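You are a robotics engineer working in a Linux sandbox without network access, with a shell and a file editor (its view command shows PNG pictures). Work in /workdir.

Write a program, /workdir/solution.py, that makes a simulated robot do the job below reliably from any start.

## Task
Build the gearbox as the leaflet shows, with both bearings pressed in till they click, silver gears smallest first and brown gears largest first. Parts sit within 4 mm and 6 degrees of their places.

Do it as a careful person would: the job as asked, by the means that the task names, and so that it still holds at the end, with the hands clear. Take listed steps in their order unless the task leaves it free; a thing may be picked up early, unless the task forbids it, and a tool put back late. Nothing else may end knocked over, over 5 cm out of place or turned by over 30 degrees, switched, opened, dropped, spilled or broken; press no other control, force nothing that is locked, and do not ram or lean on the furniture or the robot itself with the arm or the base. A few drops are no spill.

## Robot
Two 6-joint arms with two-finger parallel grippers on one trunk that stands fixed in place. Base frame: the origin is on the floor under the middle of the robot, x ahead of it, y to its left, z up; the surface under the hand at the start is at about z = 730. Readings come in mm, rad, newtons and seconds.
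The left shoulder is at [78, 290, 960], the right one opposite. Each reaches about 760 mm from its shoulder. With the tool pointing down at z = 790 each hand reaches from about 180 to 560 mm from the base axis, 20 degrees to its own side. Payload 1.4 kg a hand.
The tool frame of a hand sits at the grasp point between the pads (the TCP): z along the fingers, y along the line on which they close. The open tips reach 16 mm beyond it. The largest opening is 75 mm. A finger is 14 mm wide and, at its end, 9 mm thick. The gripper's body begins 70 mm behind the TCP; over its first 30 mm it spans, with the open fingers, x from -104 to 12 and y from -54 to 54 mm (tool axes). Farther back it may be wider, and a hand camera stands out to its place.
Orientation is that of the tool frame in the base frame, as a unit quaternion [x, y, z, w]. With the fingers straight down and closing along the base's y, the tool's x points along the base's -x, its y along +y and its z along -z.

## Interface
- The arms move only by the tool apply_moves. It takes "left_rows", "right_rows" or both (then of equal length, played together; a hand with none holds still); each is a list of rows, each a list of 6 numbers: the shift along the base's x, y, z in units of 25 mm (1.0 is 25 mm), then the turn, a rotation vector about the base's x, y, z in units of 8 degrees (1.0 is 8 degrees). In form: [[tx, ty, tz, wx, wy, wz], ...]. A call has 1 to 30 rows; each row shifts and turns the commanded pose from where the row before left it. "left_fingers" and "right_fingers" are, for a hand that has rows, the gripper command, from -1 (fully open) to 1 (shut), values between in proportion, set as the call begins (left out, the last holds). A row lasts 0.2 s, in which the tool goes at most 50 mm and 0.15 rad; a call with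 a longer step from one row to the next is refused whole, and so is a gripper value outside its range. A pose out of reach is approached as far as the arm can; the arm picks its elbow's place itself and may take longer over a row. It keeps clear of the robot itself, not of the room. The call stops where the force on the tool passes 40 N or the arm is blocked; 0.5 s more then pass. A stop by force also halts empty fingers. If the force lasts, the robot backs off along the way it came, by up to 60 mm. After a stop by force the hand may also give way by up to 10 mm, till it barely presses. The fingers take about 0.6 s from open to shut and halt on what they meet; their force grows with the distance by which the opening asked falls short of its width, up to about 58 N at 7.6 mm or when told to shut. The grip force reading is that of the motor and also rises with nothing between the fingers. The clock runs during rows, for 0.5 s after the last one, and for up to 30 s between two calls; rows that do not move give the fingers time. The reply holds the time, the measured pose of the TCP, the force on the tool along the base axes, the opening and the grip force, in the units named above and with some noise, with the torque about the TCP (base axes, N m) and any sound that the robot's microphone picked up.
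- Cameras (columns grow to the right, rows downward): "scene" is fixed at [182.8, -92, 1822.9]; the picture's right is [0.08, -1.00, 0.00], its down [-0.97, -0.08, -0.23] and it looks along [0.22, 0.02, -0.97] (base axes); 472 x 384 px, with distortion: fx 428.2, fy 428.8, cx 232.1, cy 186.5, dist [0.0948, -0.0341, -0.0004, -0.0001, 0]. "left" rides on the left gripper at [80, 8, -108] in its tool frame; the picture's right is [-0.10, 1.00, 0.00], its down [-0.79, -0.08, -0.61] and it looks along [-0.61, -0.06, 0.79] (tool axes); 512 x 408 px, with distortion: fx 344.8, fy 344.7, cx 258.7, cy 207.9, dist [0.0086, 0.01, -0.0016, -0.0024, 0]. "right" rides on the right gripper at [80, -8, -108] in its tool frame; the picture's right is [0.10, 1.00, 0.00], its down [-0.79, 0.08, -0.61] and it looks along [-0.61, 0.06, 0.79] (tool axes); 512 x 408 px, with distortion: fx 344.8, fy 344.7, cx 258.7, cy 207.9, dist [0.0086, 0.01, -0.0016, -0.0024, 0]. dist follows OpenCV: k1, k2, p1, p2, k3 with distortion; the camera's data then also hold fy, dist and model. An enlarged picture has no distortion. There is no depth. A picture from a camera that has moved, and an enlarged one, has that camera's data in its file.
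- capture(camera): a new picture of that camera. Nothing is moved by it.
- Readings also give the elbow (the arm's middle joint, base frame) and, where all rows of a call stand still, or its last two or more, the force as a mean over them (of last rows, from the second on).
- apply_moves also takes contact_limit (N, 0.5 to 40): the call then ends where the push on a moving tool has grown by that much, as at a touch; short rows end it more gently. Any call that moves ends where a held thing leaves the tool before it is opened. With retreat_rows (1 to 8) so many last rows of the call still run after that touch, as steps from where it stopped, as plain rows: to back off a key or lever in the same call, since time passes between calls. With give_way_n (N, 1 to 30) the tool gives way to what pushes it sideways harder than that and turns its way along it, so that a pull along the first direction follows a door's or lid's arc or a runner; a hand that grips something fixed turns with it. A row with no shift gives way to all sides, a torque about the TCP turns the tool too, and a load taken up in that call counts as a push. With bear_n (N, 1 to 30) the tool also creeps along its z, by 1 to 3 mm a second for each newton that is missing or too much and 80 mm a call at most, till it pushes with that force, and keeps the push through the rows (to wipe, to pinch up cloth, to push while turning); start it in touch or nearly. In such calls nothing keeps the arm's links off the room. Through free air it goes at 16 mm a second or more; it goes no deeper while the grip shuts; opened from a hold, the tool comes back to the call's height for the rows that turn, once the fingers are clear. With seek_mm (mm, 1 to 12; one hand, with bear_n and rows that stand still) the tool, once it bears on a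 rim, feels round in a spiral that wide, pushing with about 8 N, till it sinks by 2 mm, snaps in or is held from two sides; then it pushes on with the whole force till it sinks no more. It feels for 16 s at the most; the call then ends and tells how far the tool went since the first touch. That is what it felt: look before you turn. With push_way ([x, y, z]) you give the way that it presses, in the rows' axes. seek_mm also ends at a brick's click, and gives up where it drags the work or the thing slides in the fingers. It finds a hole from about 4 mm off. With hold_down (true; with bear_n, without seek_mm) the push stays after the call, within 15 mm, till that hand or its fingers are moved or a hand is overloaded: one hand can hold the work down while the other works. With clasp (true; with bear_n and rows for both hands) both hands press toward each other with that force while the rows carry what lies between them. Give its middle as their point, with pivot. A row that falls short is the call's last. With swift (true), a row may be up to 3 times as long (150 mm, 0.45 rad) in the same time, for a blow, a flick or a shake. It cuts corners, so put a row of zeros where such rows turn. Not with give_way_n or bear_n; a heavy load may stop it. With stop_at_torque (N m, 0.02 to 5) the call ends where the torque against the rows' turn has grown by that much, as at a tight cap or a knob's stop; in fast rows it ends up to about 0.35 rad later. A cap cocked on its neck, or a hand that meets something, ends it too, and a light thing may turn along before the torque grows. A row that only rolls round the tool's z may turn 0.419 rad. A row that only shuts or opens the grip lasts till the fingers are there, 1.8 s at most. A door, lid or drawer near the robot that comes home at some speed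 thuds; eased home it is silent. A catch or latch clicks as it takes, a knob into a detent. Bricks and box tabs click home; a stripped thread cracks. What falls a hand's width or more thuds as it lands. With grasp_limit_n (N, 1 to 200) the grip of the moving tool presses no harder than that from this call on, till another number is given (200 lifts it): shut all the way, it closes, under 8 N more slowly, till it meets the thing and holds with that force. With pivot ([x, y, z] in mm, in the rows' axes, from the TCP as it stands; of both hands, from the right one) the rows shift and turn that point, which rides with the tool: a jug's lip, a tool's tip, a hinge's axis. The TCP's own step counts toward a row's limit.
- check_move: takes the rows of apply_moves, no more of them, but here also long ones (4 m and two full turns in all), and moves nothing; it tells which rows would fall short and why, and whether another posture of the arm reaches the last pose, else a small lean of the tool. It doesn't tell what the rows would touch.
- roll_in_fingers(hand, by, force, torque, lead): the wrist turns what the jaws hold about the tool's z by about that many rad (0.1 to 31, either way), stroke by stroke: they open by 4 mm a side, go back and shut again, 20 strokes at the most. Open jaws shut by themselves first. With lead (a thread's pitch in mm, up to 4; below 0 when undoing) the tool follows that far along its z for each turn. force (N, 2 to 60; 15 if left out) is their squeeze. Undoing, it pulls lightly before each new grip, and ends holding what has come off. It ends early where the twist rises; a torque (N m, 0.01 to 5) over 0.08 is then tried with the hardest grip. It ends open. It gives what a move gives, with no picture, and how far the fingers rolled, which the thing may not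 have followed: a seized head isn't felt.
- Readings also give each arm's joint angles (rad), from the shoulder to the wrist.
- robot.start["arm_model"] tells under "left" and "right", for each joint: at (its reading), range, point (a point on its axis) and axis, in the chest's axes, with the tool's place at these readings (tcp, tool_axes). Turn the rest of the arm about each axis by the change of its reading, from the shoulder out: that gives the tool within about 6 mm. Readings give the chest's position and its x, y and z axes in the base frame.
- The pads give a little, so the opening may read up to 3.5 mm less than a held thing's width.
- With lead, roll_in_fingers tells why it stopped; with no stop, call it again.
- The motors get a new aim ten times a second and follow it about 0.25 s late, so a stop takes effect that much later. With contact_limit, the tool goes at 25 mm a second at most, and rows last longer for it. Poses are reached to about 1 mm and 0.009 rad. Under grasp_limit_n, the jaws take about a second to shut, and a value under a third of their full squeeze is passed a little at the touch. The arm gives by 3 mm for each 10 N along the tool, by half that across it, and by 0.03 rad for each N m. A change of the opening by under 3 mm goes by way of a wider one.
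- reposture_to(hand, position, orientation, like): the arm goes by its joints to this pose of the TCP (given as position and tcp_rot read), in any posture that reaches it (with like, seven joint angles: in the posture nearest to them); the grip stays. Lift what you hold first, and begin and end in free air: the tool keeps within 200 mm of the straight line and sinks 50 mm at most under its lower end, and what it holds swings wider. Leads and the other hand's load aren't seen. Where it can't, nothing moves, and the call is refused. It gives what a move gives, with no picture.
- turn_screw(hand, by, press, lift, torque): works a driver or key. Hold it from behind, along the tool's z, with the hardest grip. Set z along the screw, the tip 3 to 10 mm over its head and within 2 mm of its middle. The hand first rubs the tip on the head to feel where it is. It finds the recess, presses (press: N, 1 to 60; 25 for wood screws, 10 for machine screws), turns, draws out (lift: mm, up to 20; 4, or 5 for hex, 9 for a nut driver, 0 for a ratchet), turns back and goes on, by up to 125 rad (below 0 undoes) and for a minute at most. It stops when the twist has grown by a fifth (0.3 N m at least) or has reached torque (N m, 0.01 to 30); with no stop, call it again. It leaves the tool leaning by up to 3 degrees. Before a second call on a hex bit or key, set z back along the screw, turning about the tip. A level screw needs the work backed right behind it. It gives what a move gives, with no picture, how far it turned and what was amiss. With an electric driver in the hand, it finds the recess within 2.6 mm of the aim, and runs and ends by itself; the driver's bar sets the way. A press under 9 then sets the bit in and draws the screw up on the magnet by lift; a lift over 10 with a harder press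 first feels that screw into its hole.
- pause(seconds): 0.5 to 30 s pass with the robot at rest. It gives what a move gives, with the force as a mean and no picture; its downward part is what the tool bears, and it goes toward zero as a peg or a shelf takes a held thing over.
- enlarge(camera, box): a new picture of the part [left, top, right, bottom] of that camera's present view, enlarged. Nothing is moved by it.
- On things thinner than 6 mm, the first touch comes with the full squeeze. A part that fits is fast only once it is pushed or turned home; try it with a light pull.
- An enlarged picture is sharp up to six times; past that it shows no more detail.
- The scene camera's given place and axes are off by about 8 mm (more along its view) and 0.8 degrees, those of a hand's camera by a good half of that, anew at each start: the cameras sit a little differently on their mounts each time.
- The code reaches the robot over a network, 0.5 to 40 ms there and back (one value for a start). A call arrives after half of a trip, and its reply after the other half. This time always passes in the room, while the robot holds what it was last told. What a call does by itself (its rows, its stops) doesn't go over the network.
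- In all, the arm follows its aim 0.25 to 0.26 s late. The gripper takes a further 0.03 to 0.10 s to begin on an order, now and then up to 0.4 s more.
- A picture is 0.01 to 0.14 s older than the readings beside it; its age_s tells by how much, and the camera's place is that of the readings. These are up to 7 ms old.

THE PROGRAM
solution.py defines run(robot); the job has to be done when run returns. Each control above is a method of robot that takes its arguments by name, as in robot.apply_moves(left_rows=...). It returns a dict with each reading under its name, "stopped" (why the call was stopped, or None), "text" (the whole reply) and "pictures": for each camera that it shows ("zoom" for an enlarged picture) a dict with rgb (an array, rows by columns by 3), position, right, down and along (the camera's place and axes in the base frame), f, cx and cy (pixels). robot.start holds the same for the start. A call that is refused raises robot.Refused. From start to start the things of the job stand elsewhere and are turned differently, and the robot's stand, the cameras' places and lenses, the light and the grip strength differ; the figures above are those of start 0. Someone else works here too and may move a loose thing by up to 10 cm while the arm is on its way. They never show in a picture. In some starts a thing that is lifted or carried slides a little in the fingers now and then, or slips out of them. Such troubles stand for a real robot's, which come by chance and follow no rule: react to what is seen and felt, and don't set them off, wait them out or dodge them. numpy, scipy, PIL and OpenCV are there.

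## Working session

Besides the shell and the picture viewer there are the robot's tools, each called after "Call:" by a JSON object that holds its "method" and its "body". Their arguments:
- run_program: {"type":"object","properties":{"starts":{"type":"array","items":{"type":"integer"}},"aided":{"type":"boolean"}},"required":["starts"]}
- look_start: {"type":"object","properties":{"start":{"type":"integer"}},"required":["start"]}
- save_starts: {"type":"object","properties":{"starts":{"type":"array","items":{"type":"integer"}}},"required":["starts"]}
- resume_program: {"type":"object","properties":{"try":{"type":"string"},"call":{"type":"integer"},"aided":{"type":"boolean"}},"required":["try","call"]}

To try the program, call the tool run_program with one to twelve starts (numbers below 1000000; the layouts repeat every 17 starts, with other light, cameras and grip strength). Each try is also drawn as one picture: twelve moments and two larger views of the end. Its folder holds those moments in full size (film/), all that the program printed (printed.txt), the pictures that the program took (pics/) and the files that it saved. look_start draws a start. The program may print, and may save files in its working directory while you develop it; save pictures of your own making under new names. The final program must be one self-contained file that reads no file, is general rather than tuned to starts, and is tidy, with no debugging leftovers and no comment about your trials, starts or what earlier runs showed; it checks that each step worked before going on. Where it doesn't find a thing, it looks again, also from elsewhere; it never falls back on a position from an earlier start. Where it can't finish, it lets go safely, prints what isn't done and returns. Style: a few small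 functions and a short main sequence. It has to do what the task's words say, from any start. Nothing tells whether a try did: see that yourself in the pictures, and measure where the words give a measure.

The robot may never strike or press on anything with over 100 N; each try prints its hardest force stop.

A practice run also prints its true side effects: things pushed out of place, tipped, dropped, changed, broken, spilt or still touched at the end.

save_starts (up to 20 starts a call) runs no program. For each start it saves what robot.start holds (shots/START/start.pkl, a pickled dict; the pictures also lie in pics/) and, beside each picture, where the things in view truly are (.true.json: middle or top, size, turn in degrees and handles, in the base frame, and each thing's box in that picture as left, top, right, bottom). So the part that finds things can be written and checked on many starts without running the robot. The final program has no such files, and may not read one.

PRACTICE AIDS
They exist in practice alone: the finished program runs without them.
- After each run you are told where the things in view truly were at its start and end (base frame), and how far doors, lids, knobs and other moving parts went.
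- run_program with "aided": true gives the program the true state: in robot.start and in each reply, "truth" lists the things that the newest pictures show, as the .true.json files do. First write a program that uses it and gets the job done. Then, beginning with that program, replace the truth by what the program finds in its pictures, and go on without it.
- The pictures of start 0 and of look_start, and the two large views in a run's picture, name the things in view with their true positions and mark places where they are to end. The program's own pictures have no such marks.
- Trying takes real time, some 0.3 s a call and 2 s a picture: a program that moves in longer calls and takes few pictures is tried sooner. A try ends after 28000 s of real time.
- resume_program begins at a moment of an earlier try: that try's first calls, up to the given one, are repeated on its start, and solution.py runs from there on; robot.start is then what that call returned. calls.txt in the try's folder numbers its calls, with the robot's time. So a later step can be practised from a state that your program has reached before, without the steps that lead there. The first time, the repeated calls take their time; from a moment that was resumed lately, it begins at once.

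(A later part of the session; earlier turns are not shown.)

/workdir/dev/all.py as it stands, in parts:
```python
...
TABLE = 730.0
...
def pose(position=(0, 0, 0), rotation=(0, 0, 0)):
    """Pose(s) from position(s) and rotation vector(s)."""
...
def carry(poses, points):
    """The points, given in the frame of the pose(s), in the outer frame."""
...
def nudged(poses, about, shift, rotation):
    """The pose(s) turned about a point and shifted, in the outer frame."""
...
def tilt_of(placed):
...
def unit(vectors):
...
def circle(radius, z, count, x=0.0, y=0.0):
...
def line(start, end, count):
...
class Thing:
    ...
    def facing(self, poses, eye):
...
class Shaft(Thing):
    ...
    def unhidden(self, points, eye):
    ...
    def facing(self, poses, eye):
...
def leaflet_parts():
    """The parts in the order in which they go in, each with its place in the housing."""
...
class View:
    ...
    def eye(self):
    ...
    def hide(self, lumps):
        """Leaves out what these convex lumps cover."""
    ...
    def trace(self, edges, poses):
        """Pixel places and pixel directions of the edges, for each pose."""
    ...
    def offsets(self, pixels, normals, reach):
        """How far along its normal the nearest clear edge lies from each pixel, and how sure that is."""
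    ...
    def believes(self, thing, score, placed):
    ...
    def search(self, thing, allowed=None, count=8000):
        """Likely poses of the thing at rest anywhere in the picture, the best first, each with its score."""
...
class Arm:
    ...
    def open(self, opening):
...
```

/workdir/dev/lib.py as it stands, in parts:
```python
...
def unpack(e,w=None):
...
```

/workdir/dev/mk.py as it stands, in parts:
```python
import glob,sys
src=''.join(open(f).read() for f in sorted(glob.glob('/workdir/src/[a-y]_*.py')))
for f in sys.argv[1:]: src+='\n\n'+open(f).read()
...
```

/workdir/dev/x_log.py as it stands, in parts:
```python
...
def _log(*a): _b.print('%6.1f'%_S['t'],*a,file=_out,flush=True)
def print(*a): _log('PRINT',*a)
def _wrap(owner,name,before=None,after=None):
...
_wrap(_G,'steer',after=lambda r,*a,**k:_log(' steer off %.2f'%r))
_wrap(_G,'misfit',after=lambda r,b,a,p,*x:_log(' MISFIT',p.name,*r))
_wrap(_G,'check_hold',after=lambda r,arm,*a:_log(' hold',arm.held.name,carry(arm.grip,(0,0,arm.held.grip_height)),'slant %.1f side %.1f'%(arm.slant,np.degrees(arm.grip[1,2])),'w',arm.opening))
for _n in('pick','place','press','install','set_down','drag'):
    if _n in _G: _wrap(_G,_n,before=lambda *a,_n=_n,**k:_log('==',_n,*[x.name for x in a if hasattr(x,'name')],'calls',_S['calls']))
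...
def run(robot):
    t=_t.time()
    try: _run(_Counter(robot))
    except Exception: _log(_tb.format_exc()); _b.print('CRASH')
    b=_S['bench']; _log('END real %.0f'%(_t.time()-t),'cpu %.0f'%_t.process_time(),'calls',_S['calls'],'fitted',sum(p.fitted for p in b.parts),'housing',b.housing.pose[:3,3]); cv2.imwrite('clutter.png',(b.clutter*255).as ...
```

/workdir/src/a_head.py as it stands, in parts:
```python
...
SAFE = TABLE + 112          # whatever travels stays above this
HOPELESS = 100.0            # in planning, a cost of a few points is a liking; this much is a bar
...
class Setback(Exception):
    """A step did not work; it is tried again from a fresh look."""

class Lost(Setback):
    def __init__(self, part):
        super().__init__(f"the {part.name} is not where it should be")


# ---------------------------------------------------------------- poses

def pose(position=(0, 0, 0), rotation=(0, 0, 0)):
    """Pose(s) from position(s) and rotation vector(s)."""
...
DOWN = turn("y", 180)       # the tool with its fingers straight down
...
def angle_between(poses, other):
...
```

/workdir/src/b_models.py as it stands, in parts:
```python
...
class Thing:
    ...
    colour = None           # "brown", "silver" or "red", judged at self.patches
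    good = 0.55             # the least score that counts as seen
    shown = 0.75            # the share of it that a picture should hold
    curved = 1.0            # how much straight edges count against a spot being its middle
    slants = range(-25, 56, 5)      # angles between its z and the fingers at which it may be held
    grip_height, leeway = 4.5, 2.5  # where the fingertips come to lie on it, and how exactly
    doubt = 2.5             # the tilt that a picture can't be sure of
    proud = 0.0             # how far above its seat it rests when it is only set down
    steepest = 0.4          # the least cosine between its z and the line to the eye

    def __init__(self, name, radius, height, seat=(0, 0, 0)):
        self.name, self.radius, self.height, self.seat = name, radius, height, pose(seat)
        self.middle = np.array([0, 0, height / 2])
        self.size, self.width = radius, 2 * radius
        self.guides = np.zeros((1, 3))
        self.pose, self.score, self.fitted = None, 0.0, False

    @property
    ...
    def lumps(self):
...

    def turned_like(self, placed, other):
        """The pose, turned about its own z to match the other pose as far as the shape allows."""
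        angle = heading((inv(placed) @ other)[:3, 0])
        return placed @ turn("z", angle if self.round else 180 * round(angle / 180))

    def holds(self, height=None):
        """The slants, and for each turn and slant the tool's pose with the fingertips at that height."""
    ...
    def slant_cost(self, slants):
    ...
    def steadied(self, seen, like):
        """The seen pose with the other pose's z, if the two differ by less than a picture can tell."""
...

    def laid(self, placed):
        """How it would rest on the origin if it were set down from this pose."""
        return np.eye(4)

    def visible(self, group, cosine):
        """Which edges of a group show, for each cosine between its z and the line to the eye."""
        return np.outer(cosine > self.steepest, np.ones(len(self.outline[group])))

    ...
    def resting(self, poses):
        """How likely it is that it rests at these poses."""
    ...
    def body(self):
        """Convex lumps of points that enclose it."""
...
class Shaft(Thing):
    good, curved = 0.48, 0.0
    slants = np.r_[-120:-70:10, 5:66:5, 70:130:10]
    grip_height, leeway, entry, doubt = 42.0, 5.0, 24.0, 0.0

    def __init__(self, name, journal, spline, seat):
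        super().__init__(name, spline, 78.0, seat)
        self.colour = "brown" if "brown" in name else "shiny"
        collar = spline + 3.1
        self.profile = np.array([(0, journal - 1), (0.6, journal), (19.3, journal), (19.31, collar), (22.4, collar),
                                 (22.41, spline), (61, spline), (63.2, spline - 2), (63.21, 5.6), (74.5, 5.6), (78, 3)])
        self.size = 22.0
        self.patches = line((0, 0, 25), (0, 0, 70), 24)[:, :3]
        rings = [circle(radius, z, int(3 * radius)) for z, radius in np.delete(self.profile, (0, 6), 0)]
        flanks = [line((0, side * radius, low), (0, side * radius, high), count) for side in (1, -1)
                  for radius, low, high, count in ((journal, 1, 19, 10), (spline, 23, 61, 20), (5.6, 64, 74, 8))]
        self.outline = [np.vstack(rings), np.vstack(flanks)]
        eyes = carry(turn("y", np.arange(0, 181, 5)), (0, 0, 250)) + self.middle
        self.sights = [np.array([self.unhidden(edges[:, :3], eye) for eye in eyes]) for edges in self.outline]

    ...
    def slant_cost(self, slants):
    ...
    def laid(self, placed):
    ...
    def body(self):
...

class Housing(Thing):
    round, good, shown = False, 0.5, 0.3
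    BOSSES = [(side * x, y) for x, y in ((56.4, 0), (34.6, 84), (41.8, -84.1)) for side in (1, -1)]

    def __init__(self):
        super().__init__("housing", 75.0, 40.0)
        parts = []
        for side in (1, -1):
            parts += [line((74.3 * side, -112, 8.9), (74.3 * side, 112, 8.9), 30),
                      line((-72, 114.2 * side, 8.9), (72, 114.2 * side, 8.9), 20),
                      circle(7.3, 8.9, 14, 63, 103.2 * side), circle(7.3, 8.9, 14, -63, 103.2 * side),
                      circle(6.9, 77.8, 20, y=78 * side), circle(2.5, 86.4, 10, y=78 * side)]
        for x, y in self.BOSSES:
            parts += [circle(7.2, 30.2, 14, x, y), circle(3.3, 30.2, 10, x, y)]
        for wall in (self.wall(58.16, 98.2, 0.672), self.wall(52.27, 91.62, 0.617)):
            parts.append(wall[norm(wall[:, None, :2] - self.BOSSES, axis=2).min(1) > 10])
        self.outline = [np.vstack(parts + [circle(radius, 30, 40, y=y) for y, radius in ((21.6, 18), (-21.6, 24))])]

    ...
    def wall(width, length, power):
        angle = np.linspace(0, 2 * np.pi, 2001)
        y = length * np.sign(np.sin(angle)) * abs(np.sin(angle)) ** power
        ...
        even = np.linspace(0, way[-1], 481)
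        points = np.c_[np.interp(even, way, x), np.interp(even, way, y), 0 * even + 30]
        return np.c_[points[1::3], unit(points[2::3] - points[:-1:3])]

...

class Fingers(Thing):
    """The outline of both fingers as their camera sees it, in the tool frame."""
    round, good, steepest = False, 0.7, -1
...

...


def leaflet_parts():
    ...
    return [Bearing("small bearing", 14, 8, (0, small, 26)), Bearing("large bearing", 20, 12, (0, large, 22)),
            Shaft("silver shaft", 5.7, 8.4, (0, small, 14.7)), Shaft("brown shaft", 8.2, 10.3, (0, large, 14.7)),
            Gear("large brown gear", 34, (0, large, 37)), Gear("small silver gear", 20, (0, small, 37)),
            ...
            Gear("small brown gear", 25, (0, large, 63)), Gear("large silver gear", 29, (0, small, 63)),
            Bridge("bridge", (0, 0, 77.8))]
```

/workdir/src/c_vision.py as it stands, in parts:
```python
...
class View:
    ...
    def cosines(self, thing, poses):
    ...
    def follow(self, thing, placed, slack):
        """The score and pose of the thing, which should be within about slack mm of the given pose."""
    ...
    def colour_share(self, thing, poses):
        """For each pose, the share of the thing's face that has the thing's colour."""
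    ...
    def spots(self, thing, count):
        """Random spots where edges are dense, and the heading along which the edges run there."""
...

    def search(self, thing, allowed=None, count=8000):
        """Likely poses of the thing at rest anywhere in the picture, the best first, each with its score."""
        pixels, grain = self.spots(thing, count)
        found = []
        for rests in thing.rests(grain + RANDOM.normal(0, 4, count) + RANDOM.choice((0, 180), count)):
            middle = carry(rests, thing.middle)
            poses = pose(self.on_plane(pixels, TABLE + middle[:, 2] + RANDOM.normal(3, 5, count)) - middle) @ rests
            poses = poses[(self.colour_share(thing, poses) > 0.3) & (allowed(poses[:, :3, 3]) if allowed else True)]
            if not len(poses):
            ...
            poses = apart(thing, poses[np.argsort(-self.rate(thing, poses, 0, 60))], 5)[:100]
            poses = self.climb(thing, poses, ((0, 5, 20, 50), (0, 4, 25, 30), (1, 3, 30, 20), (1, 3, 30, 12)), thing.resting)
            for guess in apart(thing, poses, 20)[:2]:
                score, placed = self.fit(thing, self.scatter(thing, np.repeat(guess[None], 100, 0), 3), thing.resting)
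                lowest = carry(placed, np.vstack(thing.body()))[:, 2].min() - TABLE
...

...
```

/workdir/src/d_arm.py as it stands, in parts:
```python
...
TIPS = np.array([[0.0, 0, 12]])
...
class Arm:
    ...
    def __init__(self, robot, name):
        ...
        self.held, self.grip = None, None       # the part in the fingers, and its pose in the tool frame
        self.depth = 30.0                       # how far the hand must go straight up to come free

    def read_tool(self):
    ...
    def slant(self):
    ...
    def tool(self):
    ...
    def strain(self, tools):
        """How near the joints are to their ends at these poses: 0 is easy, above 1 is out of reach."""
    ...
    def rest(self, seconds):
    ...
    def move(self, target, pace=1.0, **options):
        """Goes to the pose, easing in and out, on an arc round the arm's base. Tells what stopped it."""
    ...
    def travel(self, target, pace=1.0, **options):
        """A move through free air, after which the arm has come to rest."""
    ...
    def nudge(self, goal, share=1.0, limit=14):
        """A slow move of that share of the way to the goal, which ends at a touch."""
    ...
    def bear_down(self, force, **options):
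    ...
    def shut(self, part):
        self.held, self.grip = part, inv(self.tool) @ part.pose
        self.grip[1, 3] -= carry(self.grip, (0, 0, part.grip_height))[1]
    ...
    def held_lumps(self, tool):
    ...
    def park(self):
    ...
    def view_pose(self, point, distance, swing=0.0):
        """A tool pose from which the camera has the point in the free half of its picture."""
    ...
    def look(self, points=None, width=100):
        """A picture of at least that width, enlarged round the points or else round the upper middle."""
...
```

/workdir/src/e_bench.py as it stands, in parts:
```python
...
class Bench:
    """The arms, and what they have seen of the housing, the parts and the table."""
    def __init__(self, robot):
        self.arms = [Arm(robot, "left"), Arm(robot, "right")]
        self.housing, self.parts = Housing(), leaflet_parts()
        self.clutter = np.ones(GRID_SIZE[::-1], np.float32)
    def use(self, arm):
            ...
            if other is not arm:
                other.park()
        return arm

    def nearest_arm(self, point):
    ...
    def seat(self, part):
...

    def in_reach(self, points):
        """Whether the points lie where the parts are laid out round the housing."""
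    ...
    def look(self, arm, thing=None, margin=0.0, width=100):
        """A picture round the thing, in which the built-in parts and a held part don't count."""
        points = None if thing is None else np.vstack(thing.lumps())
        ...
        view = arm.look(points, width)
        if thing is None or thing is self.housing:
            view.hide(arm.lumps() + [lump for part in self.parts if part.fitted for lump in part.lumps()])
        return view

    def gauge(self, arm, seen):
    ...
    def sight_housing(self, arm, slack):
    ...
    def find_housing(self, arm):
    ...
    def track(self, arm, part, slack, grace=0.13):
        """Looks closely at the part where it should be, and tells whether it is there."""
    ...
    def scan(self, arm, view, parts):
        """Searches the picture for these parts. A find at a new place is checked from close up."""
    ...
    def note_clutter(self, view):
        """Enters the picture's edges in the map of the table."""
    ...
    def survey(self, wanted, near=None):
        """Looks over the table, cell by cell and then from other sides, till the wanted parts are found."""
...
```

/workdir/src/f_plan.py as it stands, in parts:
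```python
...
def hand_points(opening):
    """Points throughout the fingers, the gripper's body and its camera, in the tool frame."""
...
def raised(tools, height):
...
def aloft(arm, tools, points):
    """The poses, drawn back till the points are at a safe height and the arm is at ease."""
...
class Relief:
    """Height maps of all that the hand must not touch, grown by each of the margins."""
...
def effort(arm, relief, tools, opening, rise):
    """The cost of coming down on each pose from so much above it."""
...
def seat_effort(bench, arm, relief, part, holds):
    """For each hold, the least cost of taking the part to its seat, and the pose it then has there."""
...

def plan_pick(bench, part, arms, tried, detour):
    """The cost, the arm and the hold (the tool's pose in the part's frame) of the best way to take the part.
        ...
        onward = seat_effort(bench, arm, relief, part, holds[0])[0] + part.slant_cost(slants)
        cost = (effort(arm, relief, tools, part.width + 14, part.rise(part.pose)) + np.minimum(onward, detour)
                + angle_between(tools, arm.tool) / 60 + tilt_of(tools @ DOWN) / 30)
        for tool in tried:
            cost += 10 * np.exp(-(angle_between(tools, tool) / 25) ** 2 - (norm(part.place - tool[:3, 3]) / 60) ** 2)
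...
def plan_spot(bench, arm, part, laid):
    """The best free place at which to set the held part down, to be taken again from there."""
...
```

View /workdir/dev/t.png

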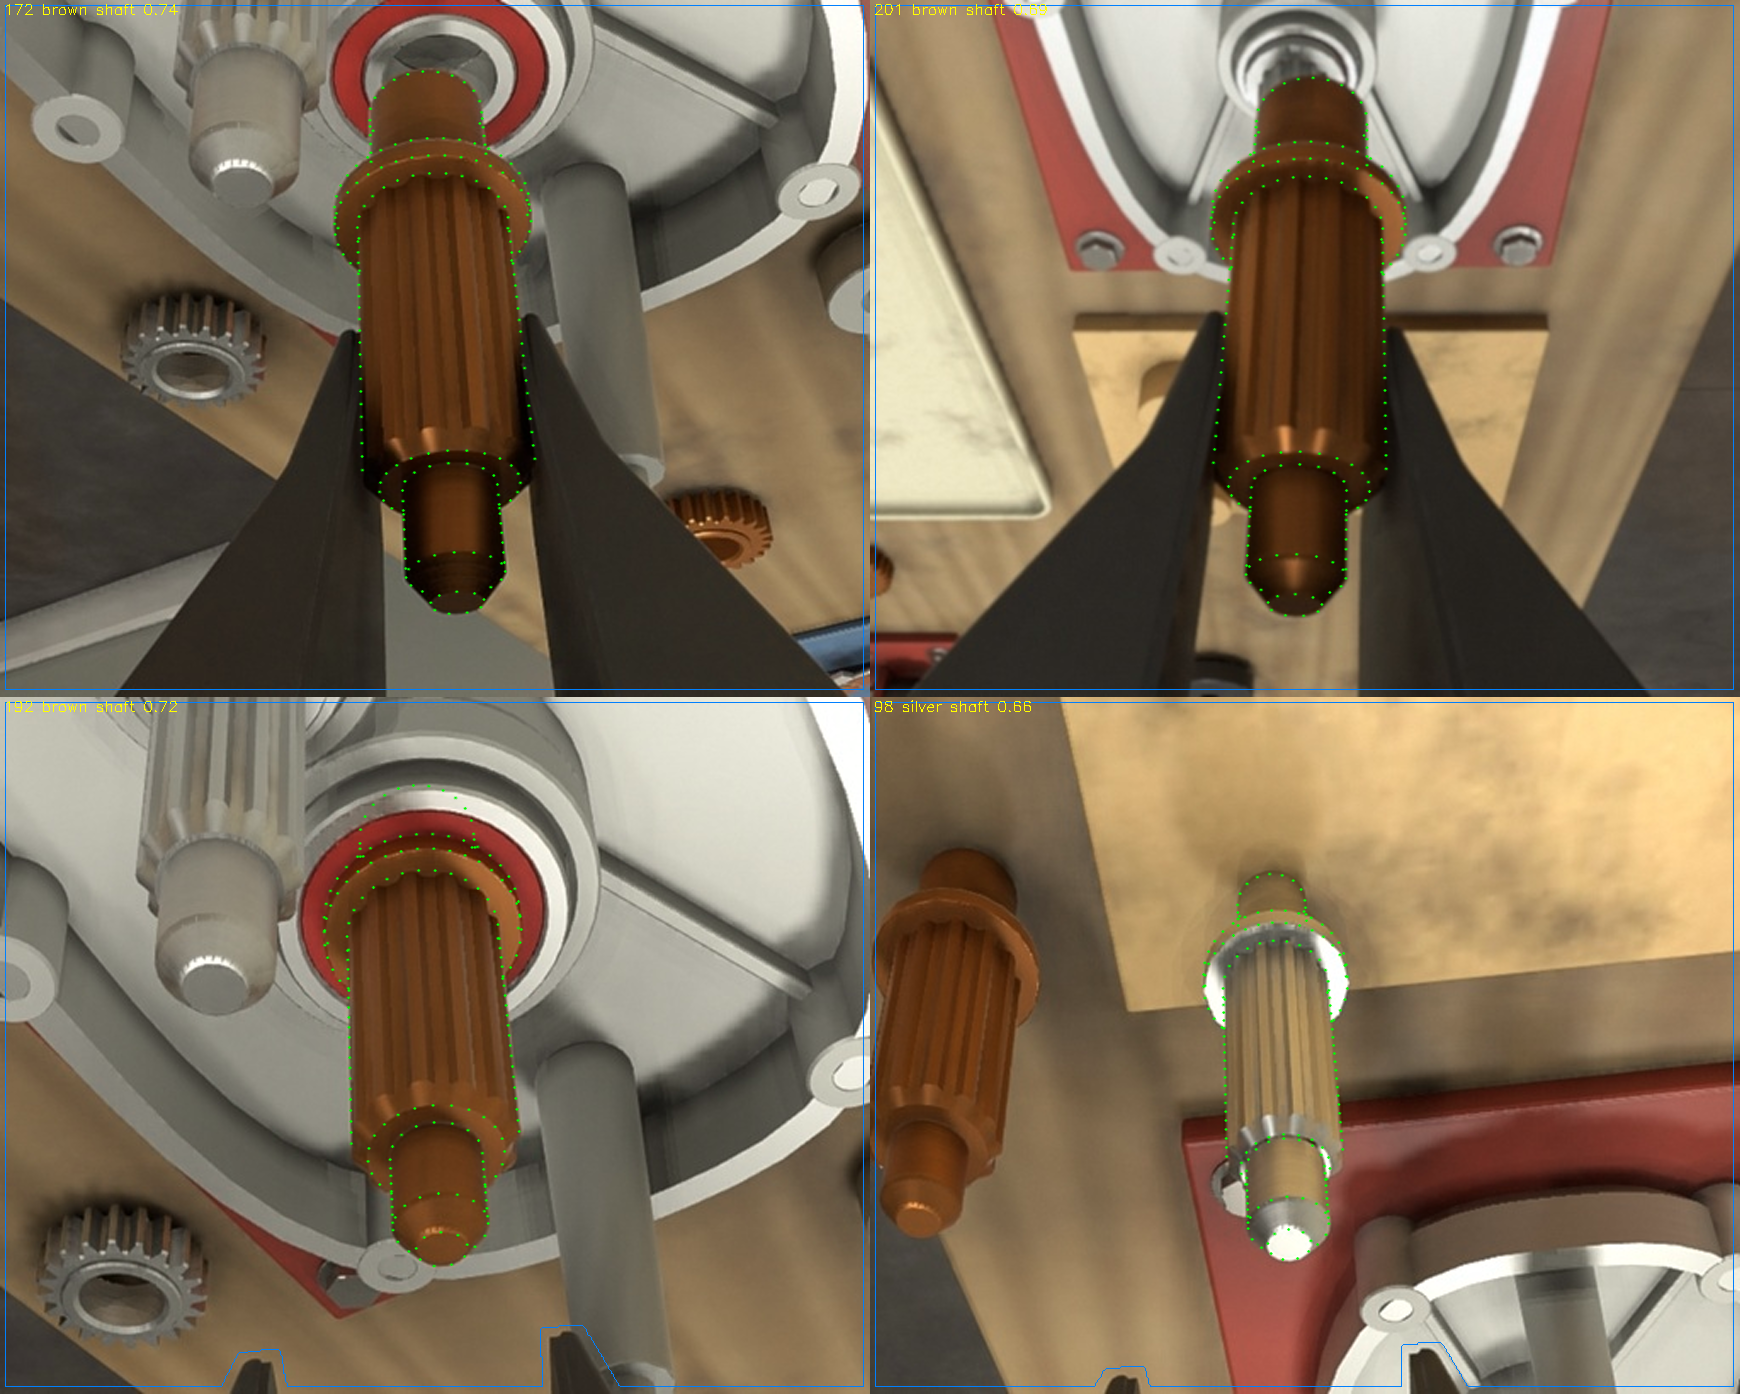

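```bash
cd /workdir/dev; cat > c1.py <<'E'
from lib import *
import re
# joint calibration of the shaft profile
names=['z_bot','z_c0','z_c1','z_s1','z_s2','z_t1','z_top','rj','rc','rs','rs2','rt','rtip']
def model(p):
    zb,zc0,zc1,zs1,zs2,zt1,zt,rj,rc,rs,rs2,rt,rtip=p
    rings=[circle(r,z,40) for z,r in ((zb,rj),(zc0,rc),(zc1,rc),(zs2,rs2),(zs2,rt),(zt1,rt),(zt,rtip))]
    fl=[line((0,s*r,lo),(0,s*r,hi),c) for s in(1,-1) for r,lo,hi,c in((rj,4,19,12),(rs,26,60,20),(rt,65,74,8))]
    return np.vstack(rings+fl)
for nm,p0,y in(('brown shaft',[2.5,21,24,61.5,63.8,74.8,78,8.2,13.4,10.3,8.3,5.6,3],-21.6),('silver shaft',[2.5,21,24,61.5,63.8,74.8,78,5.7,11.4,8.4,6.4,5.6,3],21.6)):
    th={p.name:p for p in leaflet_parts()}[nm]; data=[]
    for run in glob.glob('/workdir/runs/01[5-7]*'):
        L=open(run+'/log.txt').read().split('\n')
        for i,l in enumerate(L):
            m=re.search(r'see#(\d+) '+nm+r' (\S+)',l)
            if not m or float(m[2])<.6: continue
            n=int(m[1]); seated='MISFIT' in L[i+1]; hold=' hold ' in L[i+1]
            if not(seated or hold): continue
            v=unpack(pickle.load(open(f'{run}/v/{n}.pkl','rb'))); T=pickle.load(open(f'{run}/v/{n}.fit','rb'))[1]
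            if hold: v.hide([])
            if seated:
                c1=pickle.load(open(f'{run}/v/{n-1}.pkl','rb'))['camera']; H=pickle.load(open(f'{run}/v/{n-1}.fit','rb'))[1]
                S=v.camera@inv(c1)@H@pose((0,y,13))
                if norm(S[:3,3]-T[:3,3])>8: continue
                T=S
            data.append([v,T,seated,T.copy()])
    p=np.array(p0,float); print(nm,len(data),sum(d[2] for d in data))
    for it,reach in enumerate((6,5,4,3,3,2,2,2)):
        N=len(p)+6*len(data); A=np.zeros((N,N)); b=np.zeros(N); res=[]
        E=model(p); dE=[(model(p+np.eye(len(p))[k]*.01)-E)[:,:3]/.01 for k in range(len(p))]
        th.profile=np.array([(0,p[7]-2),(p[0],p[7]),(p[1],p[7]),(p[1]+.01,p[8]),(p[2],p[8]),(p[2]+.01,p[9]),(p[3],p[9]),(p[4],p[10]),(p[4]+.01,p[11]),(p[5],p[11]),(p[6],p[12])])
        for j,d in enumerate(data):
            v,T,seated,T0=d; T=th.facing(T,v.eye); vis=th.unhidden(E[:,:3],carry(inv(T),v.eye))
            if seated: vis&=E[:,2]>20.5
            u,w,du,dv=(x[0] for x in v.trace(E,T[None])); nr=unit(np.c_[-dv,du]); off,wt=v.offsets(np.c_[u,w],nr,reach); wt=wt*vis/(1+(off/(.4*reach))**2)
            loc=carry(inv(v.camera)@T,E[:,:3]); pull=np.c_[nr,-(nr*loc[:,:2]).sum(1)/loc[:,2]]*v.f/loc[:,2:]@v.camera[:3,:3].T
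            ab=carry(T,th.middle); J=np.zeros((len(E),N)); k=len(p)+6*j
            J[:,k:k+6]=np.c_[pull,np.cross(carry(T,E[:,:3])-ab,pull)]
            for q in range(len(p)): J[:,q]=((dE[q]@T[:3,:3].T)*pull).sum(1)
            A+=J.T@(J*wt[:,None]); b+=J.T@(wt*off); res.append(np.sqrt((wt*off**2).sum()/wt.sum()))
            W=np.r_[[100]*3,[1e6]*3] if seated else np.r_[[.01]*3,[10]*3]
            A[k:k+6,k:k+6]+=np.diag(W)
            if seated: b[k:k+3]+=W[:3]*(carry(T0,th.middle)-ab); b[k+3:k+6]+=W[3:]*np.cross(T[:3,2],T0[:3,2])
        A[:len(p),:len(p)]+=np.eye(len(p))*3
        s=np.linalg.solve(A,b); p+=s[:len(p)]
        for j,d in enumerate(data):
            k=len(p)+6*j; d[1]=nudged(d[1],carry(d[1],th.middle),s[k:k+3],np.degrees(s[k+3:k+6]))
    print(dict(zip(names,p.round(2))),np.mean(res))
    for d in data:
        if d[2]: print('  seated',d[1][:3,3]-d[3][:3,3])
        else: pass
E
python3 c1.py
```

```text
brown shaft 27 7
{'z_bot': np.float64(2.05), 'z_c0': np.float64(21.49), 'z_c1': np.float64(24.26), 'z_s1': np.float64(61.5), 'z_s2': np.float64(64.37), 'z_t1': np.float64(75.41), 'z_top': np.float64(78.92), 'rj': np.float64(8.08), 'rc': np.float64(13.24), 'rs': np.float64(10.11), 'rs2': np.float64(8.28), 'rt': np.float64(5.6), 'rtip': np.float64(2.94)} 0.4772046045127012
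  seated [ 0.06 -0.34  0.19]
  seated [ 0.06 -0.05 -0.01]
  seated [ 0.03  0.16 -0.11]
  seated [-0.14  0.11 -0.01]
  seated [-0.17 -0.15 -0.2 ]
  seated [ 0.27 -0.1   0.14]
  seated [-0.26 -0.06  0.  ]
silver shaft 8 3
{'z_bot': np.float64(0.06), 'z_c0': np.float64(22.48), 'z_c1': np.float64(23.5), 'z_s1': np.float64(61.5), 'z_s2': np.float64(64.29), 'z_t1': np.float64(75.53), 'z_top': np.float64(79.03), 'rj': np.float64(5.83), 'rc': np.float64(11.31), 'rs': np.float64(8.19), 'rs2': np.float64(6.37), 'rt': np.float64(5.68), 'rtip': np.float64(2.96)} 0.5593101102044256
  seated [ 0.03 -0.07 -0.03]
  seated [ 0.13 -0.12  0.06]
  seated [ 0.28  0.04 -0.04]
```

```bash
cd /workdir; python3 - <<'E'
import re
def sub(f,a,b,n=1):
    s=open('src/'+f).read(); assert a in s,(f,a); open('src/'+f,'w').write(s.replace(a,b) if n==0 else s.replace(a,b,n))
B='b_models.py'
# housing heights
s=open('src/'+B).read(); i=s.index('class Housing'); j=s.index('class Fingers'); h=s[i:j]
for a,b in(('8.9','8'),('77.8','77'),('86.4','85.5'),('30.2','29.3'),('circle(radius, 30, 40','circle(radius, 29.1, 40'),('0 * even + 30','0 * even + 29.1')): h=h.replace(a,b)
open('src/'+B,'w').write(s[:i]+h+s[j:])
sub(B,'''[(0, journal - 1), (0.6, journal), (19.3, journal), (19.31, collar), (22.4, collar),
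                                 (22.41, spline), (61, spline), (63.2, spline - 2), (63.21, 5.6), (74.5, 5.6), (78, 3)])''',
'''[(0, journal - 1.2), (1.2, journal), (20.7, journal), (20.71, collar), (23.4, collar),
                                 (23.41, spline), (61, spline), (63.4, spline - 1.85), (63.41, 5.6), (74.5, 5.6), (78, 2.95)])''')
sub(B,'((journal, 1, 19, 10), (spline, 23, 61, 20)','((journal, 2, 20, 10), (spline, 24, 61, 20)')
sub(B,'5.7, 8.4, (0, small, 14.7)','5.7, 8.2, (0, small, 13)'); sub(B,'8.2, 10.3, (0, large, 14.7)','8.1, 10.1, (0, large, 13)')
sub(B,'(0, 0, 77.8))','(0, 0, 77))')
sub(B,'''    steepest = 0.4          # the least cosine between its z and the line to the eye
''','''    steepest = 0.4          # the least cosine between its z and the line to the eye at which to search for it
''')
sub(B,'np.outer(cosine > self.steepest,','np.outer(abs(cosine - 0.56) < 0.45 if self.steepest > 0 else cosine < 2,')
sub(B,'np.outer(abs(cosine - 0.56) < 0.45 if self.steepest > 0 else cosine < 2,','np.outer(cosine > self.steepest - 0.3,')
sub(B,'good, curved = 0.48, 0.0','good, curved, steepest = 0.48, 0.0, -1')
C='c_vision.py'
sub(C,'''        pixels, grain = self.spots(thing, count)
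        found = []
''','''        def likely(poses):
            return thing.resting(poses) * (self.cosines(thing, poses) > thing.steepest)

        pixels, grain = self.spots(thing, count)
        found = []
''')
sub(C,'''poses[(self.colour_share(thing, poses) > 0.3) & (allowed(poses[:, :3, 3]) if allowed else True)]''','''poses[(self.colour_share(thing, poses) > 0.3) & (likely(poses) > 0) & allowed(poses[:, :3, 3])]''')
sub(C,'def search(self, thing, allowed=None, count=8000)','def search(self, thing, allowed=lambda points: True, count=8000)')
sub(C,'(1, 3, 30, 12)), thing.resting)','(1, 3, 30, 12)), likely)'); sub(C,'100, 0), 3), thing.resting)','100, 0), 3), likely)')
E_='e_bench.py'
sub(E_,'''        """A picture round the thing, in which the built-in parts and a held part don't count."""''','''        """A picture round the thing, in which the hand and what is built up above the thing don't count."""''')
sub(E_,'''        if thing is None or thing is self.housing:
            view.hide(arm.lumps() + [lump for part in self.parts if part.fitted for lump in part.lumps()])
        return view
''','''        level = np.vstack(thing.lumps())[:, 2].max() if thing in self.parts else TABLE
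        built = [lump for part in self.parts if part.fitted and part is not thing for lump in part.lumps()]
        view.hide(arm.lumps() + [np.maximum(lump, (-1e4, -1e4, level)) for lump in built if lump[:, 2].max() > level + 3])
        return view
''')
E
cd dev; cat > c2.py <<'E'
from lib import *
import re
P={p.name:p for p in leaflet_parts()}; Hs=Housing()
for run in sorted(glob.glob('/workdir/runs/01[5-7]*')):
    L=open(run+'/log.txt').read().split('\n')
    for i,l in enumerate(L):
        m=re.search(r'see#(\d+) ([a-z ]+) (\S+)',l)
        if not m or not('MISFIT' in L[i+1] or m[1]=='260'): continue
        n=int(m[1]); th=P[m[2]]
        v=unpack(pickle.load(open(f'{run}/v/{n}.pkl','rb'))); T=pickle.load(open(f'{run}/v/{n}.fit','rb'))[1]
        c1=pickle.load(open(f'{run}/v/{n-1}.pkl','rb'))['camera']; H=pickle.load(open(f'{run}/v/{n-1}.fit','rb'))[1]@pose((0,0,.9))
        H=v.camera@inv(c1)@H
        if 'gear' in th.name:
            v.hide([np.maximum(carry(H@P[s].seat,l),(-1e4,-1e4,H[2,3]+50)) for s in('silver shaft','brown shaft') for l in P[s].body()[2:]])
        sc,T=v.follow(th,T,3); R=inv(H@th.seat)@T
        print(run[-11:],n,th.name,'%.2f'%sc,carry(R,th.middle)-th.middle,'tilt %.1f'%tilt_of(R))
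E
python3 c2.py
```

```text
016_start13 46 small bearing 0.94 [-0.1  -0.38 -0.39] tilt 1.1
016_start13 48 small bearing 0.96 [0.08 0.1  0.53] tilt 0.8
016_start13 56 small bearing 0.98 [ 0.04  0.07 -0.46] tilt 1.2
016_start13 69 large bearing 0.98 [-0.21 -0.43  0.17] tilt 0.2
016_start13 71 large bearing 0.97 [-0.34  0.14  0.47] tilt 0.6
016_start13 75 large bearing 0.95 [-0.12 -0.19 -0.29] tilt 1.1
/017_start0 70 small bearing 0.83 [-0.07  0.51  0.21] tilt 1.5
/017_start0 75 small bearing 0.95 [-0.82 -0.06  0.62] tilt 3.5
/017_start0 89 large bearing 0.99 [-0.09 -0.46  0.21] tilt 0.7
/017_start0 96 large bearing 0.96 [ 0.1  -0.29 -0.91] tilt 0.5
/017_start0 116 silver shaft 0.64 [0.28 0.35 0.54] tilt 0.2
/017_start0 132 silver shaft 0.58 [0.79 0.83 1.65] tilt 0.5
/017_start0 147 brown shaft 0.68 [-0.24 -1.14  0.61] tilt 1.9
/017_start0 163 brown shaft 0.66 [-0.13 -0.35 -0.6 ] tilt 0.6
/017_start0 192 brown shaft 0.67 [-0.05  0.01 -0.51] tilt 0.5
/017_start0 210 brown shaft 0.68 [ 0.02  1.64 -2.08] tilt 1.2
/017_start0 225 brown shaft 0.68 [-0.18 -0.23 -0.24] tilt 0.2
/017_start0 242 brown shaft 0.63 [0.49 0.24 0.44] tilt 0.5
/017_start0 260 large brown gear 0.56 [-0.77 -0.85 -2.36] tilt 0.3
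017_start13 48 small bearing 0.94 [ 0.08 -0.68 -0.64] tilt 0.8
017_start13 54 small bearing 0.96 [-0.43 -0.51 -1.48] tilt 4.4
017_start13 69 large bearing 0.98 [ 0.23 -0.27  0.14] tilt 0.2
017_start13 73 large bearing 0.99 [ 0.15 -0.16 -0.67] tilt 0.1
017_start13 90 silver shaft 0.61 [ 0.25 -0.04  0.33] tilt 0.4
017_start13 139 brown shaft 0.72 [-0.48  0.33  0.55] tilt 0.2
```

```bash
cd /workdir; grep -h -B0 -E "heard|== (place|press)" runs/01[5-7]*/log.txt | sed -e 's/  */ /g' | cut -c1-220 | grep -B1 heard; sed -n '/== place left large brown gear/,/PRINT/p' runs/017_start0/log.txt | sed -e 's/  */ /g' | cut -c1-200
```

```text
--
 238.2 l rows 5 [ 0. 0. -22. -0. -0. 0.] {'contact_limit': 12} -> [376.9 3.6 780.2] F [-3.3 2.2 1.5] w 18.7 s0.00 STOP the force on the tool changed by heard: snap
--
--
 305.5 l rows 5 [ 0. 0. -22. -0. -0. -0.] {'contact_limit': 12} -> [377.9 -40.4 781.8] F [-2.7 4.3 1.2] w 26.5 s0.00 STOP the force on the tool changed by heard: snap
--
--
 821.8 l rows 15 [ 0. 0. -66. 0. -0. -0.] {'contact_limit': 15} -> [376.9 -35.2 787.6] F [-0.5 -0.3 0.1] w 52.1 s0.00 heard: pop
--
--
 158.7 l rows 5 [ 0. 0. -22. -0. -0. 0.] {'contact_limit': 12} -> [421.1 -35.2 780.4] F [-3.9 3.4 1.3] w 18.5 s0.19 STOP the force on the tool changed by heard: snap
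--
--
 217.3 l rows 5 [ 0. 0. -22. -0. 0. -0.] {'contact_limit': 12} -> [423.1 -76.3 781.3] F [-3.9 4.6 1.4] w 25.6 s0.37 STOP the force on the tool changed by heard: snap
 804.9 == place left large brown gear calls 602
 809.5 l rows 12 [-154.4 -100.9 0.5 -0.5 0. -56.9] -> [380.6 -34.8 864.9] F [ 2.2 -2.4 -2.3] w 52.1 s0.00 
 809.5 see#251 housing 0.77 c1.0 [376.2 -18.9 749.1] d [-0.4 -0.9 -0.9] tilt 0.3
 811.9 l rows 3 [-4.1 -0.5 -9.1 -1.5 -0.7 -0.1] {'contact_limit': 14} -> [372.7 -30.9 855.7] F [ 3.5 -2.9 -2.3] w 52.1 s0.00 
 811.9 see#252 large brown gear 0.65 c1.0 [373. -36.3 841.8] d [0. 0. 0.] tilt 1.0
 811.9 hold large brown gear [ 1.3 -0.3 17.3] slant 24.5 side -0.2 w 52.1
 811.9 see#253 housing 0.82 c1.0 [376.6 -19.4 751.7] d [ 0.1 -1.4 1.7] tilt 0.1
 813.4 l rows 2 [ 3.7 -3.5 -4.5 -0.9 -0.4 0.3] {'contact_limit': 14} -> [378.3 -33.2 851.7] F [ 1.6 -1.3 -1.5] w 52.1 s0.00 
 813.4 see#254 housing 0.84 c1.0 [376.4 -17.9 750.2] d [-0.2 0.1 0.2] tilt 0.1
 814.3 l rows 1 [ 1.6 -0.5 -1.3 0.3 0. 0.1] {'contact_limit': 14} -> [378.5 -33.5 851.9] F [-2.2 1.3 -1.3] w 52.1 s0.00 
 814.3 see#255 housing 0.78 c1.0 [378. -16. 747.6] d [ 1.5 2. -2.4] tilt 0.2
 815.4 l rows 1 [ 0.3 1.3 -1.8 0.5 0.3 0.1] {'contact_limit': 14} -> [379.5 -38.5 854.1] F [-3.1 2.3 -2. ] w 52.1 s0.00 
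 815.4 see#256 housing 0.78 c1.0 [376.8 -18.9 751.3] d [ 0.2 -0.9 1.3] tilt 0.2
 817.2 l rows 1 [-1.6 2.8 -1.9 0.6 0.4 0.2] {'contact_limit': 14} -> [376.8 -34.9 849.9] F [ 2.2 -1.6 -1.8] w 52.1 s0.00 
 817.2 see#257 housing 0.82 c1.0 [375.4 -18.1 749.9] d [-1.1 -0.1 -0.1] tilt 0.1
 817.2 steer off 1.36
 821.8 l rows 15 [ 0. 0. -66. 0. -0. -0.] {'contact_limit': 15} -> [376.9 -35.2 787.6] F [-0.5 -0.3 0.1] w 52.1 s0.00 heard: pop
 821.8 see#258 housing 0.64 c1.0 [375.8 -18.9 748.8] d [-0.7 -0.9 -1.2] tilt 0.3
 823.3 l rows 3 [0. 0. 0. 0. 0. 0.] {'left_fingers': -0.6320000000000001} -> [377.9 -34. 788.9] F [-2.3 3. 1. ] w 60.9 s0.00 
 825.6 l rows 9 [ 0. 0. 66. -0. 0. 0.] -> [378.2 -36. 849.8] F [ 0.7 0. -1.3] w 60.9 s0.00 
 826.3 l rows 1 [0.4 2.7 9.3 0. 0. 0. ] -> [377.7 -33.3 860.5] F [ 0.3 -0.8 -1.6] w 60.9 s0.00 
 826.3 see#259 housing 0.70 c1.0 [378.5 -15.5 751.2] d [2. 2.5 1.2] tilt 0.4
 826.3 see#260 large brown gear 0.38 c0.8 [376. -40.5 772. ] d [ 0.2 -0. -1.7] tilt 0.3
 826.3 PRINT Trying again: the large brown gear is not where it should be.
```

```bash
cd /workdir; cat > src/g_skills.py <<'E'


# ---------------------------------------------------------------- handling a part

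def steer(arm, aim, points, tolerance, tries=5):
    """Looks and moves in turn till these points of the tool are over those of the pose that aim gives.
    The joints stick, so small errors of height and angle are let be. Tells how far off it ends."""
    for done in range(tries + 1):
        goal = aim()
        shifts, angle = carry(goal, points) - carry(arm.tool, points), angle_between(goal, arm.tool)
        spare = np.clip(shifts[:, 2].mean(), -3, 2)
        off = max(norm(shifts[:, :2], axis=1).max(), abs(shifts[:, 2].mean()) - 3.5, angle / 1.8)
        if off < tolerance * (1 + 0.15 * done) or done == tries:
            return off
        arm.nudge(raised(goal, -spare), 1.0 if off > 5 else 0.8)


def load_points(arm):
    return np.vstack([hand_points(arm.opening)] + arm.held_lumps(np.eye(4)))


def rise_clear(arm):
    """Goes straight up as far as the arm easily can, then back to a safe height."""
    points = load_points(arm)
    lack = SAFE - carry(arm.tool, points)[:, 2].min()
    if lack > 8:
        heights = np.linspace(min(lack, 22), lack, 20)
        arm.move(raised(arm.tool, heights[arm.strain(raised(arm.tool, heights)) < 0.7].max(initial=heights[0])), 0.3)
        arm.travel(aloft(arm, arm.tool, points), 0.6)


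def come_over(bench, arm, goal, rise):
    """Travels to the safe height over the goal."""
    bench.use(arm).travel(aloft(arm, raised(goal, rise), load_points(arm)), 0.6 if arm.held else 1.0)


def look_over(bench, arm, part):
    """Brings the map up to date round the part, which may have been moved."""
    gauged = norm(part.place - bench.housing.place) < 190 and bench.sight_housing(arm, 15)
    if not bench.track(arm, part, 18):
        raise Lost(part)
    if not gauged:
        arm.shift[2] -= part.clearance()
        part.pose = raised(part.pose, -part.clearance())
    view = bench.look(arm, part, 90)
    view.hide(arm.lumps() + part.lumps())
    bench.scan(arm, view, [other for other in bench.parts if other is not part and not other.fitted])
    bench.note_clutter(view)


def reach_for(bench, arm, part, hold):
    """Steers the open fingers down to their hold on the part."""
    like, rise = part.pose, part.rise(part.pose)

    def aim(height, slack=5):
        if not bench.track(arm, part, slack) and height:
            raise Lost(part)
        return raised(part.turned_like(part.pose, like) @ hold, height)

    arm.nudge(aim(rise + 3, 10))
    if steer(arm, lambda: aim(rise), TIPS, 2.0) > 5:
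        raise Setback(f"the hand did not get over the {part.name}")
    miss = (part.turned_like(part.pose, like) @ hold - arm.tool)[:3, 3]
    for _ in range(4):
        arm.nudge(pose(miss) @ arm.tool)
        miss = (aim(0) - arm.tool)[:3, 3]
        if abs(miss[2]) < part.leeway and norm(miss[:2]) < 3:
            return
        miss *= 0.8
    raise Setback(f"the fingers did not get down round the {part.name}")


def pick(bench, part):
    """Takes the part and lifts it."""
    part.pose = raised(part.pose, max(-part.clearance(), 0))
    _, arm, hold = plan_pick(bench, part, bench.arms)
    come_over(bench, arm, part.pose @ hold, part.rise(part.pose))
    arm.open(part.width + 14)
    look_over(bench, arm, part)
    cost, _, hold = plan_pick(bench, part, [arm])
    part.tried.append(part.pose @ hold)
    if cost > HOPELESS:
        raise Setback(f"there is no way to take the {part.name}")
    come_over(bench, arm, part.pose @ hold, part.rise(part.pose))
    reach_for(bench, arm, part, hold)
    arm.shut(part)
    part.tried.pop()
    rise_clear(arm)


def check_hold(arm):
    """Finds how the part sits in the fingers."""
    part = arm.held
    if arm.opening < 0.4 * part.width:
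        raise Lost(part)
    view = arm.look(np.vstack(arm.held_lumps(arm.tool)), 200)
    view.hide([])
    for slack in (4, 15):
        expected = arm.tool @ arm.grip
        score, seen = view.follow(part, expected, slack)
        if view.believes(part, score + 0.13, seen):
            arm.grip = inv(arm.tool) @ part.steadied(seen, expected)
            return
    raise Setback(f"can't tell how the {part.name} sits in the fingers")


def gauged_seat(bench, arm, part, slack=4):
    if not (bench.sight_housing(arm, slack) or bench.sight_housing(arm, 15)):
        raise Setback("lost sight of the housing")
    return bench.seat(part)


def place(bench, arm, part, like):
    """Takes the held part to its seat, lowers it till it rests there and lets go."""
    def aim(height, slack=4):
        return raised(part.turned_like(gauged_seat(bench, arm, part, slack), like) @ inv(arm.grip), height)

    come_over(bench, arm, like @ inv(arm.grip), part.entry)
    margin = 8 if bench.sight_housing(arm, 15) else 18
    arm.nudge(raised(part.turned_like(bench.seat(part), like) @ inv(arm.grip), part.entry + margin))
    for width in (6, 9, 9):
        check_hold(arm)
        steer(arm, lambda: aim(part.entry), carry(arm.grip, part.guides), 1.0, 6)
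        arm.nudge(raised(arm.tool, -part.entry - 8), limit=15)
        height = (arm.tool - aim(0))[2, 3]
        if height > part.proud + 2:
            arm.bear_down(15, seek_mm=width)
            height = (arm.tool - aim(0))[2, 3]
        if height < part.proud + 2:
            arm.open(part.width + 8)
            return rise_clear(arm)
        arm.move(raised(arm.tool, part.entry + 8 - height), 0.2)
    raise Setback(f"the {part.name} did not go in")


def set_down(bench, arm):
    """Puts the held part on a free spot of the table."""
    part = arm.held
    goal = plan_spot(bench, arm, part, part.laid(arm.slant)) @ inv(arm.grip)
    come_over(bench, arm, goal, 30)
    bench.sight_housing(arm, 15)
    arm.nudge(raised(goal, 25))
    arm.nudge(raised(goal, -15), limit=8)
    arm.open(part.width + 14)
    rise_clear(arm)


def deliver(bench, arm, part):
    """Takes the held part to its seat or, if the hold is no good for that, to the table."""
    if not arm.spoilt:
        arm.spoilt = True
        check_hold(arm)
        cost, seats = seat_effort(bench, arm, Relief(bench, part), part, inv(arm.grip)[None])
        if cost[0] + part.slant_cost(arm.slant) < part.detour + 5:
            return place(bench, arm, part, seats[0])
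    part.detour = min(2 * part.detour, 60)
    set_down(bench, arm)


def press(bench, arm, part, force):
    """Pushes a bearing home with both fingertips, and listens for its click."""
    opening = 1.3 * part.radius
    tools = bench.seat(part) @ part.holds(part.height)[1].reshape(-1, 4, 4)
    cost = effort(arm, Relief(bench, part), tools, opening, 10) + (tilt_of(tools @ DOWN) / 10) ** 2
    hold = inv(bench.seat(part)) @ tools[np.argmin(cost + angle_between(tools, arm.tool) / 30)]
    come_over(bench, arm, bench.seat(part) @ hold, 10)
    arm.open(opening)
    arm.nudge(raised(gauged_seat(bench, arm, part, 10) @ hold, 10))
    steer(arm, lambda: raised(gauged_seat(bench, arm, part) @ hold, 10), TIPS, 1.5)
    arm.clicked = False
    arm.nudge(raised(arm.tool, -22), limit=12)
    if not arm.clicked:
        arm.bear_down(force)
    rise_clear(arm)
    return arm.clicked


def inspect(bench, part):
    """Looks how the part lies in the housing, if need be from more than one side."""
    arm = bench.busy
    for swing in (None, 0, 40, -40):
        if swing is not None:
            arm.travel(arm.view_pose(part.place, 230, swing))
        if bench.sight_housing(arm, 10) and bench.track(arm, part, 8) and bench.at_seat(part):
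            return True
    if not bench.track(arm, part, 20):
        raise Lost(part)
    return False


def make_fast(bench, part):
    """Sees that the part sits, and presses a bearing in."""
    if inspect(bench, part) and isinstance(part, Bearing):
        any(press(bench, bench.busy, part, force) for force in (25, 35))
        inspect(bench, part)
    part.fitted = bench.at_seat(part)


def recover(bench, part, setback):
    """Takes note of a part that has gone, and brings the hand to a safe height."""
    arm = bench.busy
    arm.rest(1.0)
    if arm.held and arm.opening < 0.4 * part.width:
        arm.open(part.width + 14)
        setback = Lost(part)
    if isinstance(setback, Lost):
        part.last_place, part.pose = part.place, None
    rise_clear(arm)


def install(bench, part):
    """Does whatever the part needs next, till it is seen to sit in its place."""
    setback = None
    for _ in range(30):
        try:
            if setback:
                setback, _ = None, recover(bench, part, setback)
            if bench.busy.held:
                deliver(bench, bench.busy, part)
            elif part.pose is None:
                bench.find_again(part)
            elif bench.at_seat(part, 3):
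                make_fast(bench, part)
            else:
                pick(bench, part)
        except Setback as trouble:
            print(f"Trying again: {trouble}.")
            setback = trouble
        if part.fitted:
            return
    raise GiveUp(f"the {part.name} could not be brought to its place")


def withdraw(bench):
    """Sets down what a hand still holds, and takes both hands out of the way."""
    for arm in bench.arms:
        try:
            rise_clear(arm)
            if arm.held:
                set_down(bench, arm)
            arm.park()
        except Setback as setback:
            print(f"Could not withdraw: {setback}.")


def run(robot):
    bench = Bench(robot)
    try:
        for arm in bench.arms:
            bench.find_housing(arm)
        bench.survey(bench.parts)
        for part in bench.parts:
            install(bench, part)
        print("The gearbox is built.")
    except (GiveUp, Setback, robot.Refused) as reason:
        missing = ", ".join(part.name for part in bench.parts if not part.fitted)
        print(f"Stopped, as {reason}. Not built in: {missing}.")
    withdraw(bench)
E
python3 - <<'E'
def sub(f,a,b,n=1):
    s=open('/workdir/src/'+f).read(); assert a in s,(f,a); open('/workdir/src/'+f,'w').write(s.replace(a,b) if n==0 else s.replace(a,b,n))
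sub('a_head.py','''class Lost(''','''class GiveUp(Exception):
    """The job can't be finished."""


class Lost(''')
B='b_models.py'
sub(B,'''        self.pose, self.score, self.fitted = None, 0.0, False
''','''        self.pose, self.score, self.fitted, self.last_place = None, 0.0, False, None
        self.tried = []         # tool poses at which it could not be taken
        self.detour = 14.0      # the cost of setting it down to take it anew
''')
sub(B,'''    def turned_like(''','''    def clearance(self):
        """How far its lowest point is above the table."""
        return np.vstack(self.lumps())[:, 2].min() - TABLE

    def turned_like(''')
sub(B,'''    def laid(self, placed):
        """How it would rest on the origin if it were set down from this pose."""''','''    def laid(self, slant):
        """How it would rest on the origin if it were set down from a hold at this slant."""''')
sub(B,'''    def laid(self, placed):
        return np.eye(4) if tilt_of(placed) < 45 else''','''    def laid(self, slant):
        return np.eye(4) if abs(slant) < 48 else''')
D='d_arm.py'
sub(D,'''        self.depth = 30.0                       # how far the hand must go straight up to come free
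''','''        self.spoilt = False                     # whether this hold has had its chance
''')
sub(D,'self.held, self.grip = part, inv(self.tool) @ part.pose','self.held, self.grip, self.spoilt = part, inv(self.tool) @ part.pose, False')
E_='e_bench.py'
sub(E_,'''        self.housing, self.parts =''','''        self.busy = self.arms[0]
        self.housing, self.parts =''')
sub(E_,'''                other.park()
        return arm''','''                other.park()
        self.busy = arm
        return arm''')
sub(E_,'''    def in_reach(''','''    def at_seat(self, part, slack=1):
        """Whether the part was last seen in its place."""
        shift = part.place - carry(self.seat(part), part.middle)
        return norm(shift) < 3 * slack and tilt_of(part.pose) < 4.5 * slack

    def in_reach(''')
s=open('/workdir/src/'+E_).read()
s+='''
    def find_again(self, part):
        """Looks for a part that has gone: in its seat, if it may have fallen there, and all over the table."""
        if part.last_place is not None and norm((part.last_place - self.seat(part)[:3, 3])[:2]) < 30:
            part.pose = self.seat(part)
            self.busy.travel(self.busy.view_pose(part.place, 250))
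            if self.sight_housing(self.busy, 12) and self.track(self.busy, part, 25):
                return
            part.pose = None
        self.survey([part], part.last_place)
        if part.pose is None:
            raise GiveUp(f"the {part.name} was not found")
'''
open('/workdir/src/'+E_,'w').write(s)
F='f_plan.py'
sub(F,'# ------','\n\n# ------')
sub(F,'def plan_pick(bench, part, arms, tried, detour):','def plan_pick(bench, part, arms):')
sub(F,'np.minimum(onward, detour)','np.minimum(onward, part.detour)'); sub(F,'for tool in tried','for tool in part.tried')
s=open('/workdir/dev/x_log.py').read()
s=s.replace("_wrap(_G,'misfit',after=lambda r,b,a,p,*x:_log(' MISFIT',p.name,*r))\n","""_wrap(_G,'inspect',after=lambda r,b,p:_log(' MISFIT',p.name,r,p.place-carry(b.seat(p),p.middle),'%.1f'%tilt_of(p.pose)))
def _gauge(r,b,arm,*a):
    if arm.held:
        T=arm.tool@arm.grip; S=arm.held.turned_like(b.seat(arm.held),T); _log('   err',(carry(T,arm.held.guides)-carry(S,arm.held.guides)).ravel(),'tilt %.1f'%tilt_of(T))
_wrap(Bench,'gauge',after=_gauge)
""").replace("'set_down','drag'","'set_down','drag','inspect'")
s=s.replace("_log('END real","_b.print('fitted',sum(p.fitted for p in b.parts)); _log('END real")
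open('/workdir/dev/x_log.py','w').write(s)
E
cd dev; python3 mk.py x_log.py; cat > ov.sh <<'E'
#!/bin/bash
# ov.sh RUN: troubles and end of each log
for d in /workdir/runs/$1*; do echo "## $(basename $d)"; grep -E "PRINT|END|Error|== (set_down|survey|drag)|MISFIT.*False" $d/log.txt | sed -e 's/  */ /g' -e 's/PRINT //' -e 's/Trying again: //' | cut -c1-150 | head -${2:-14}; done
E
chmod +x ov.sh
```

```text
1338 lines
```

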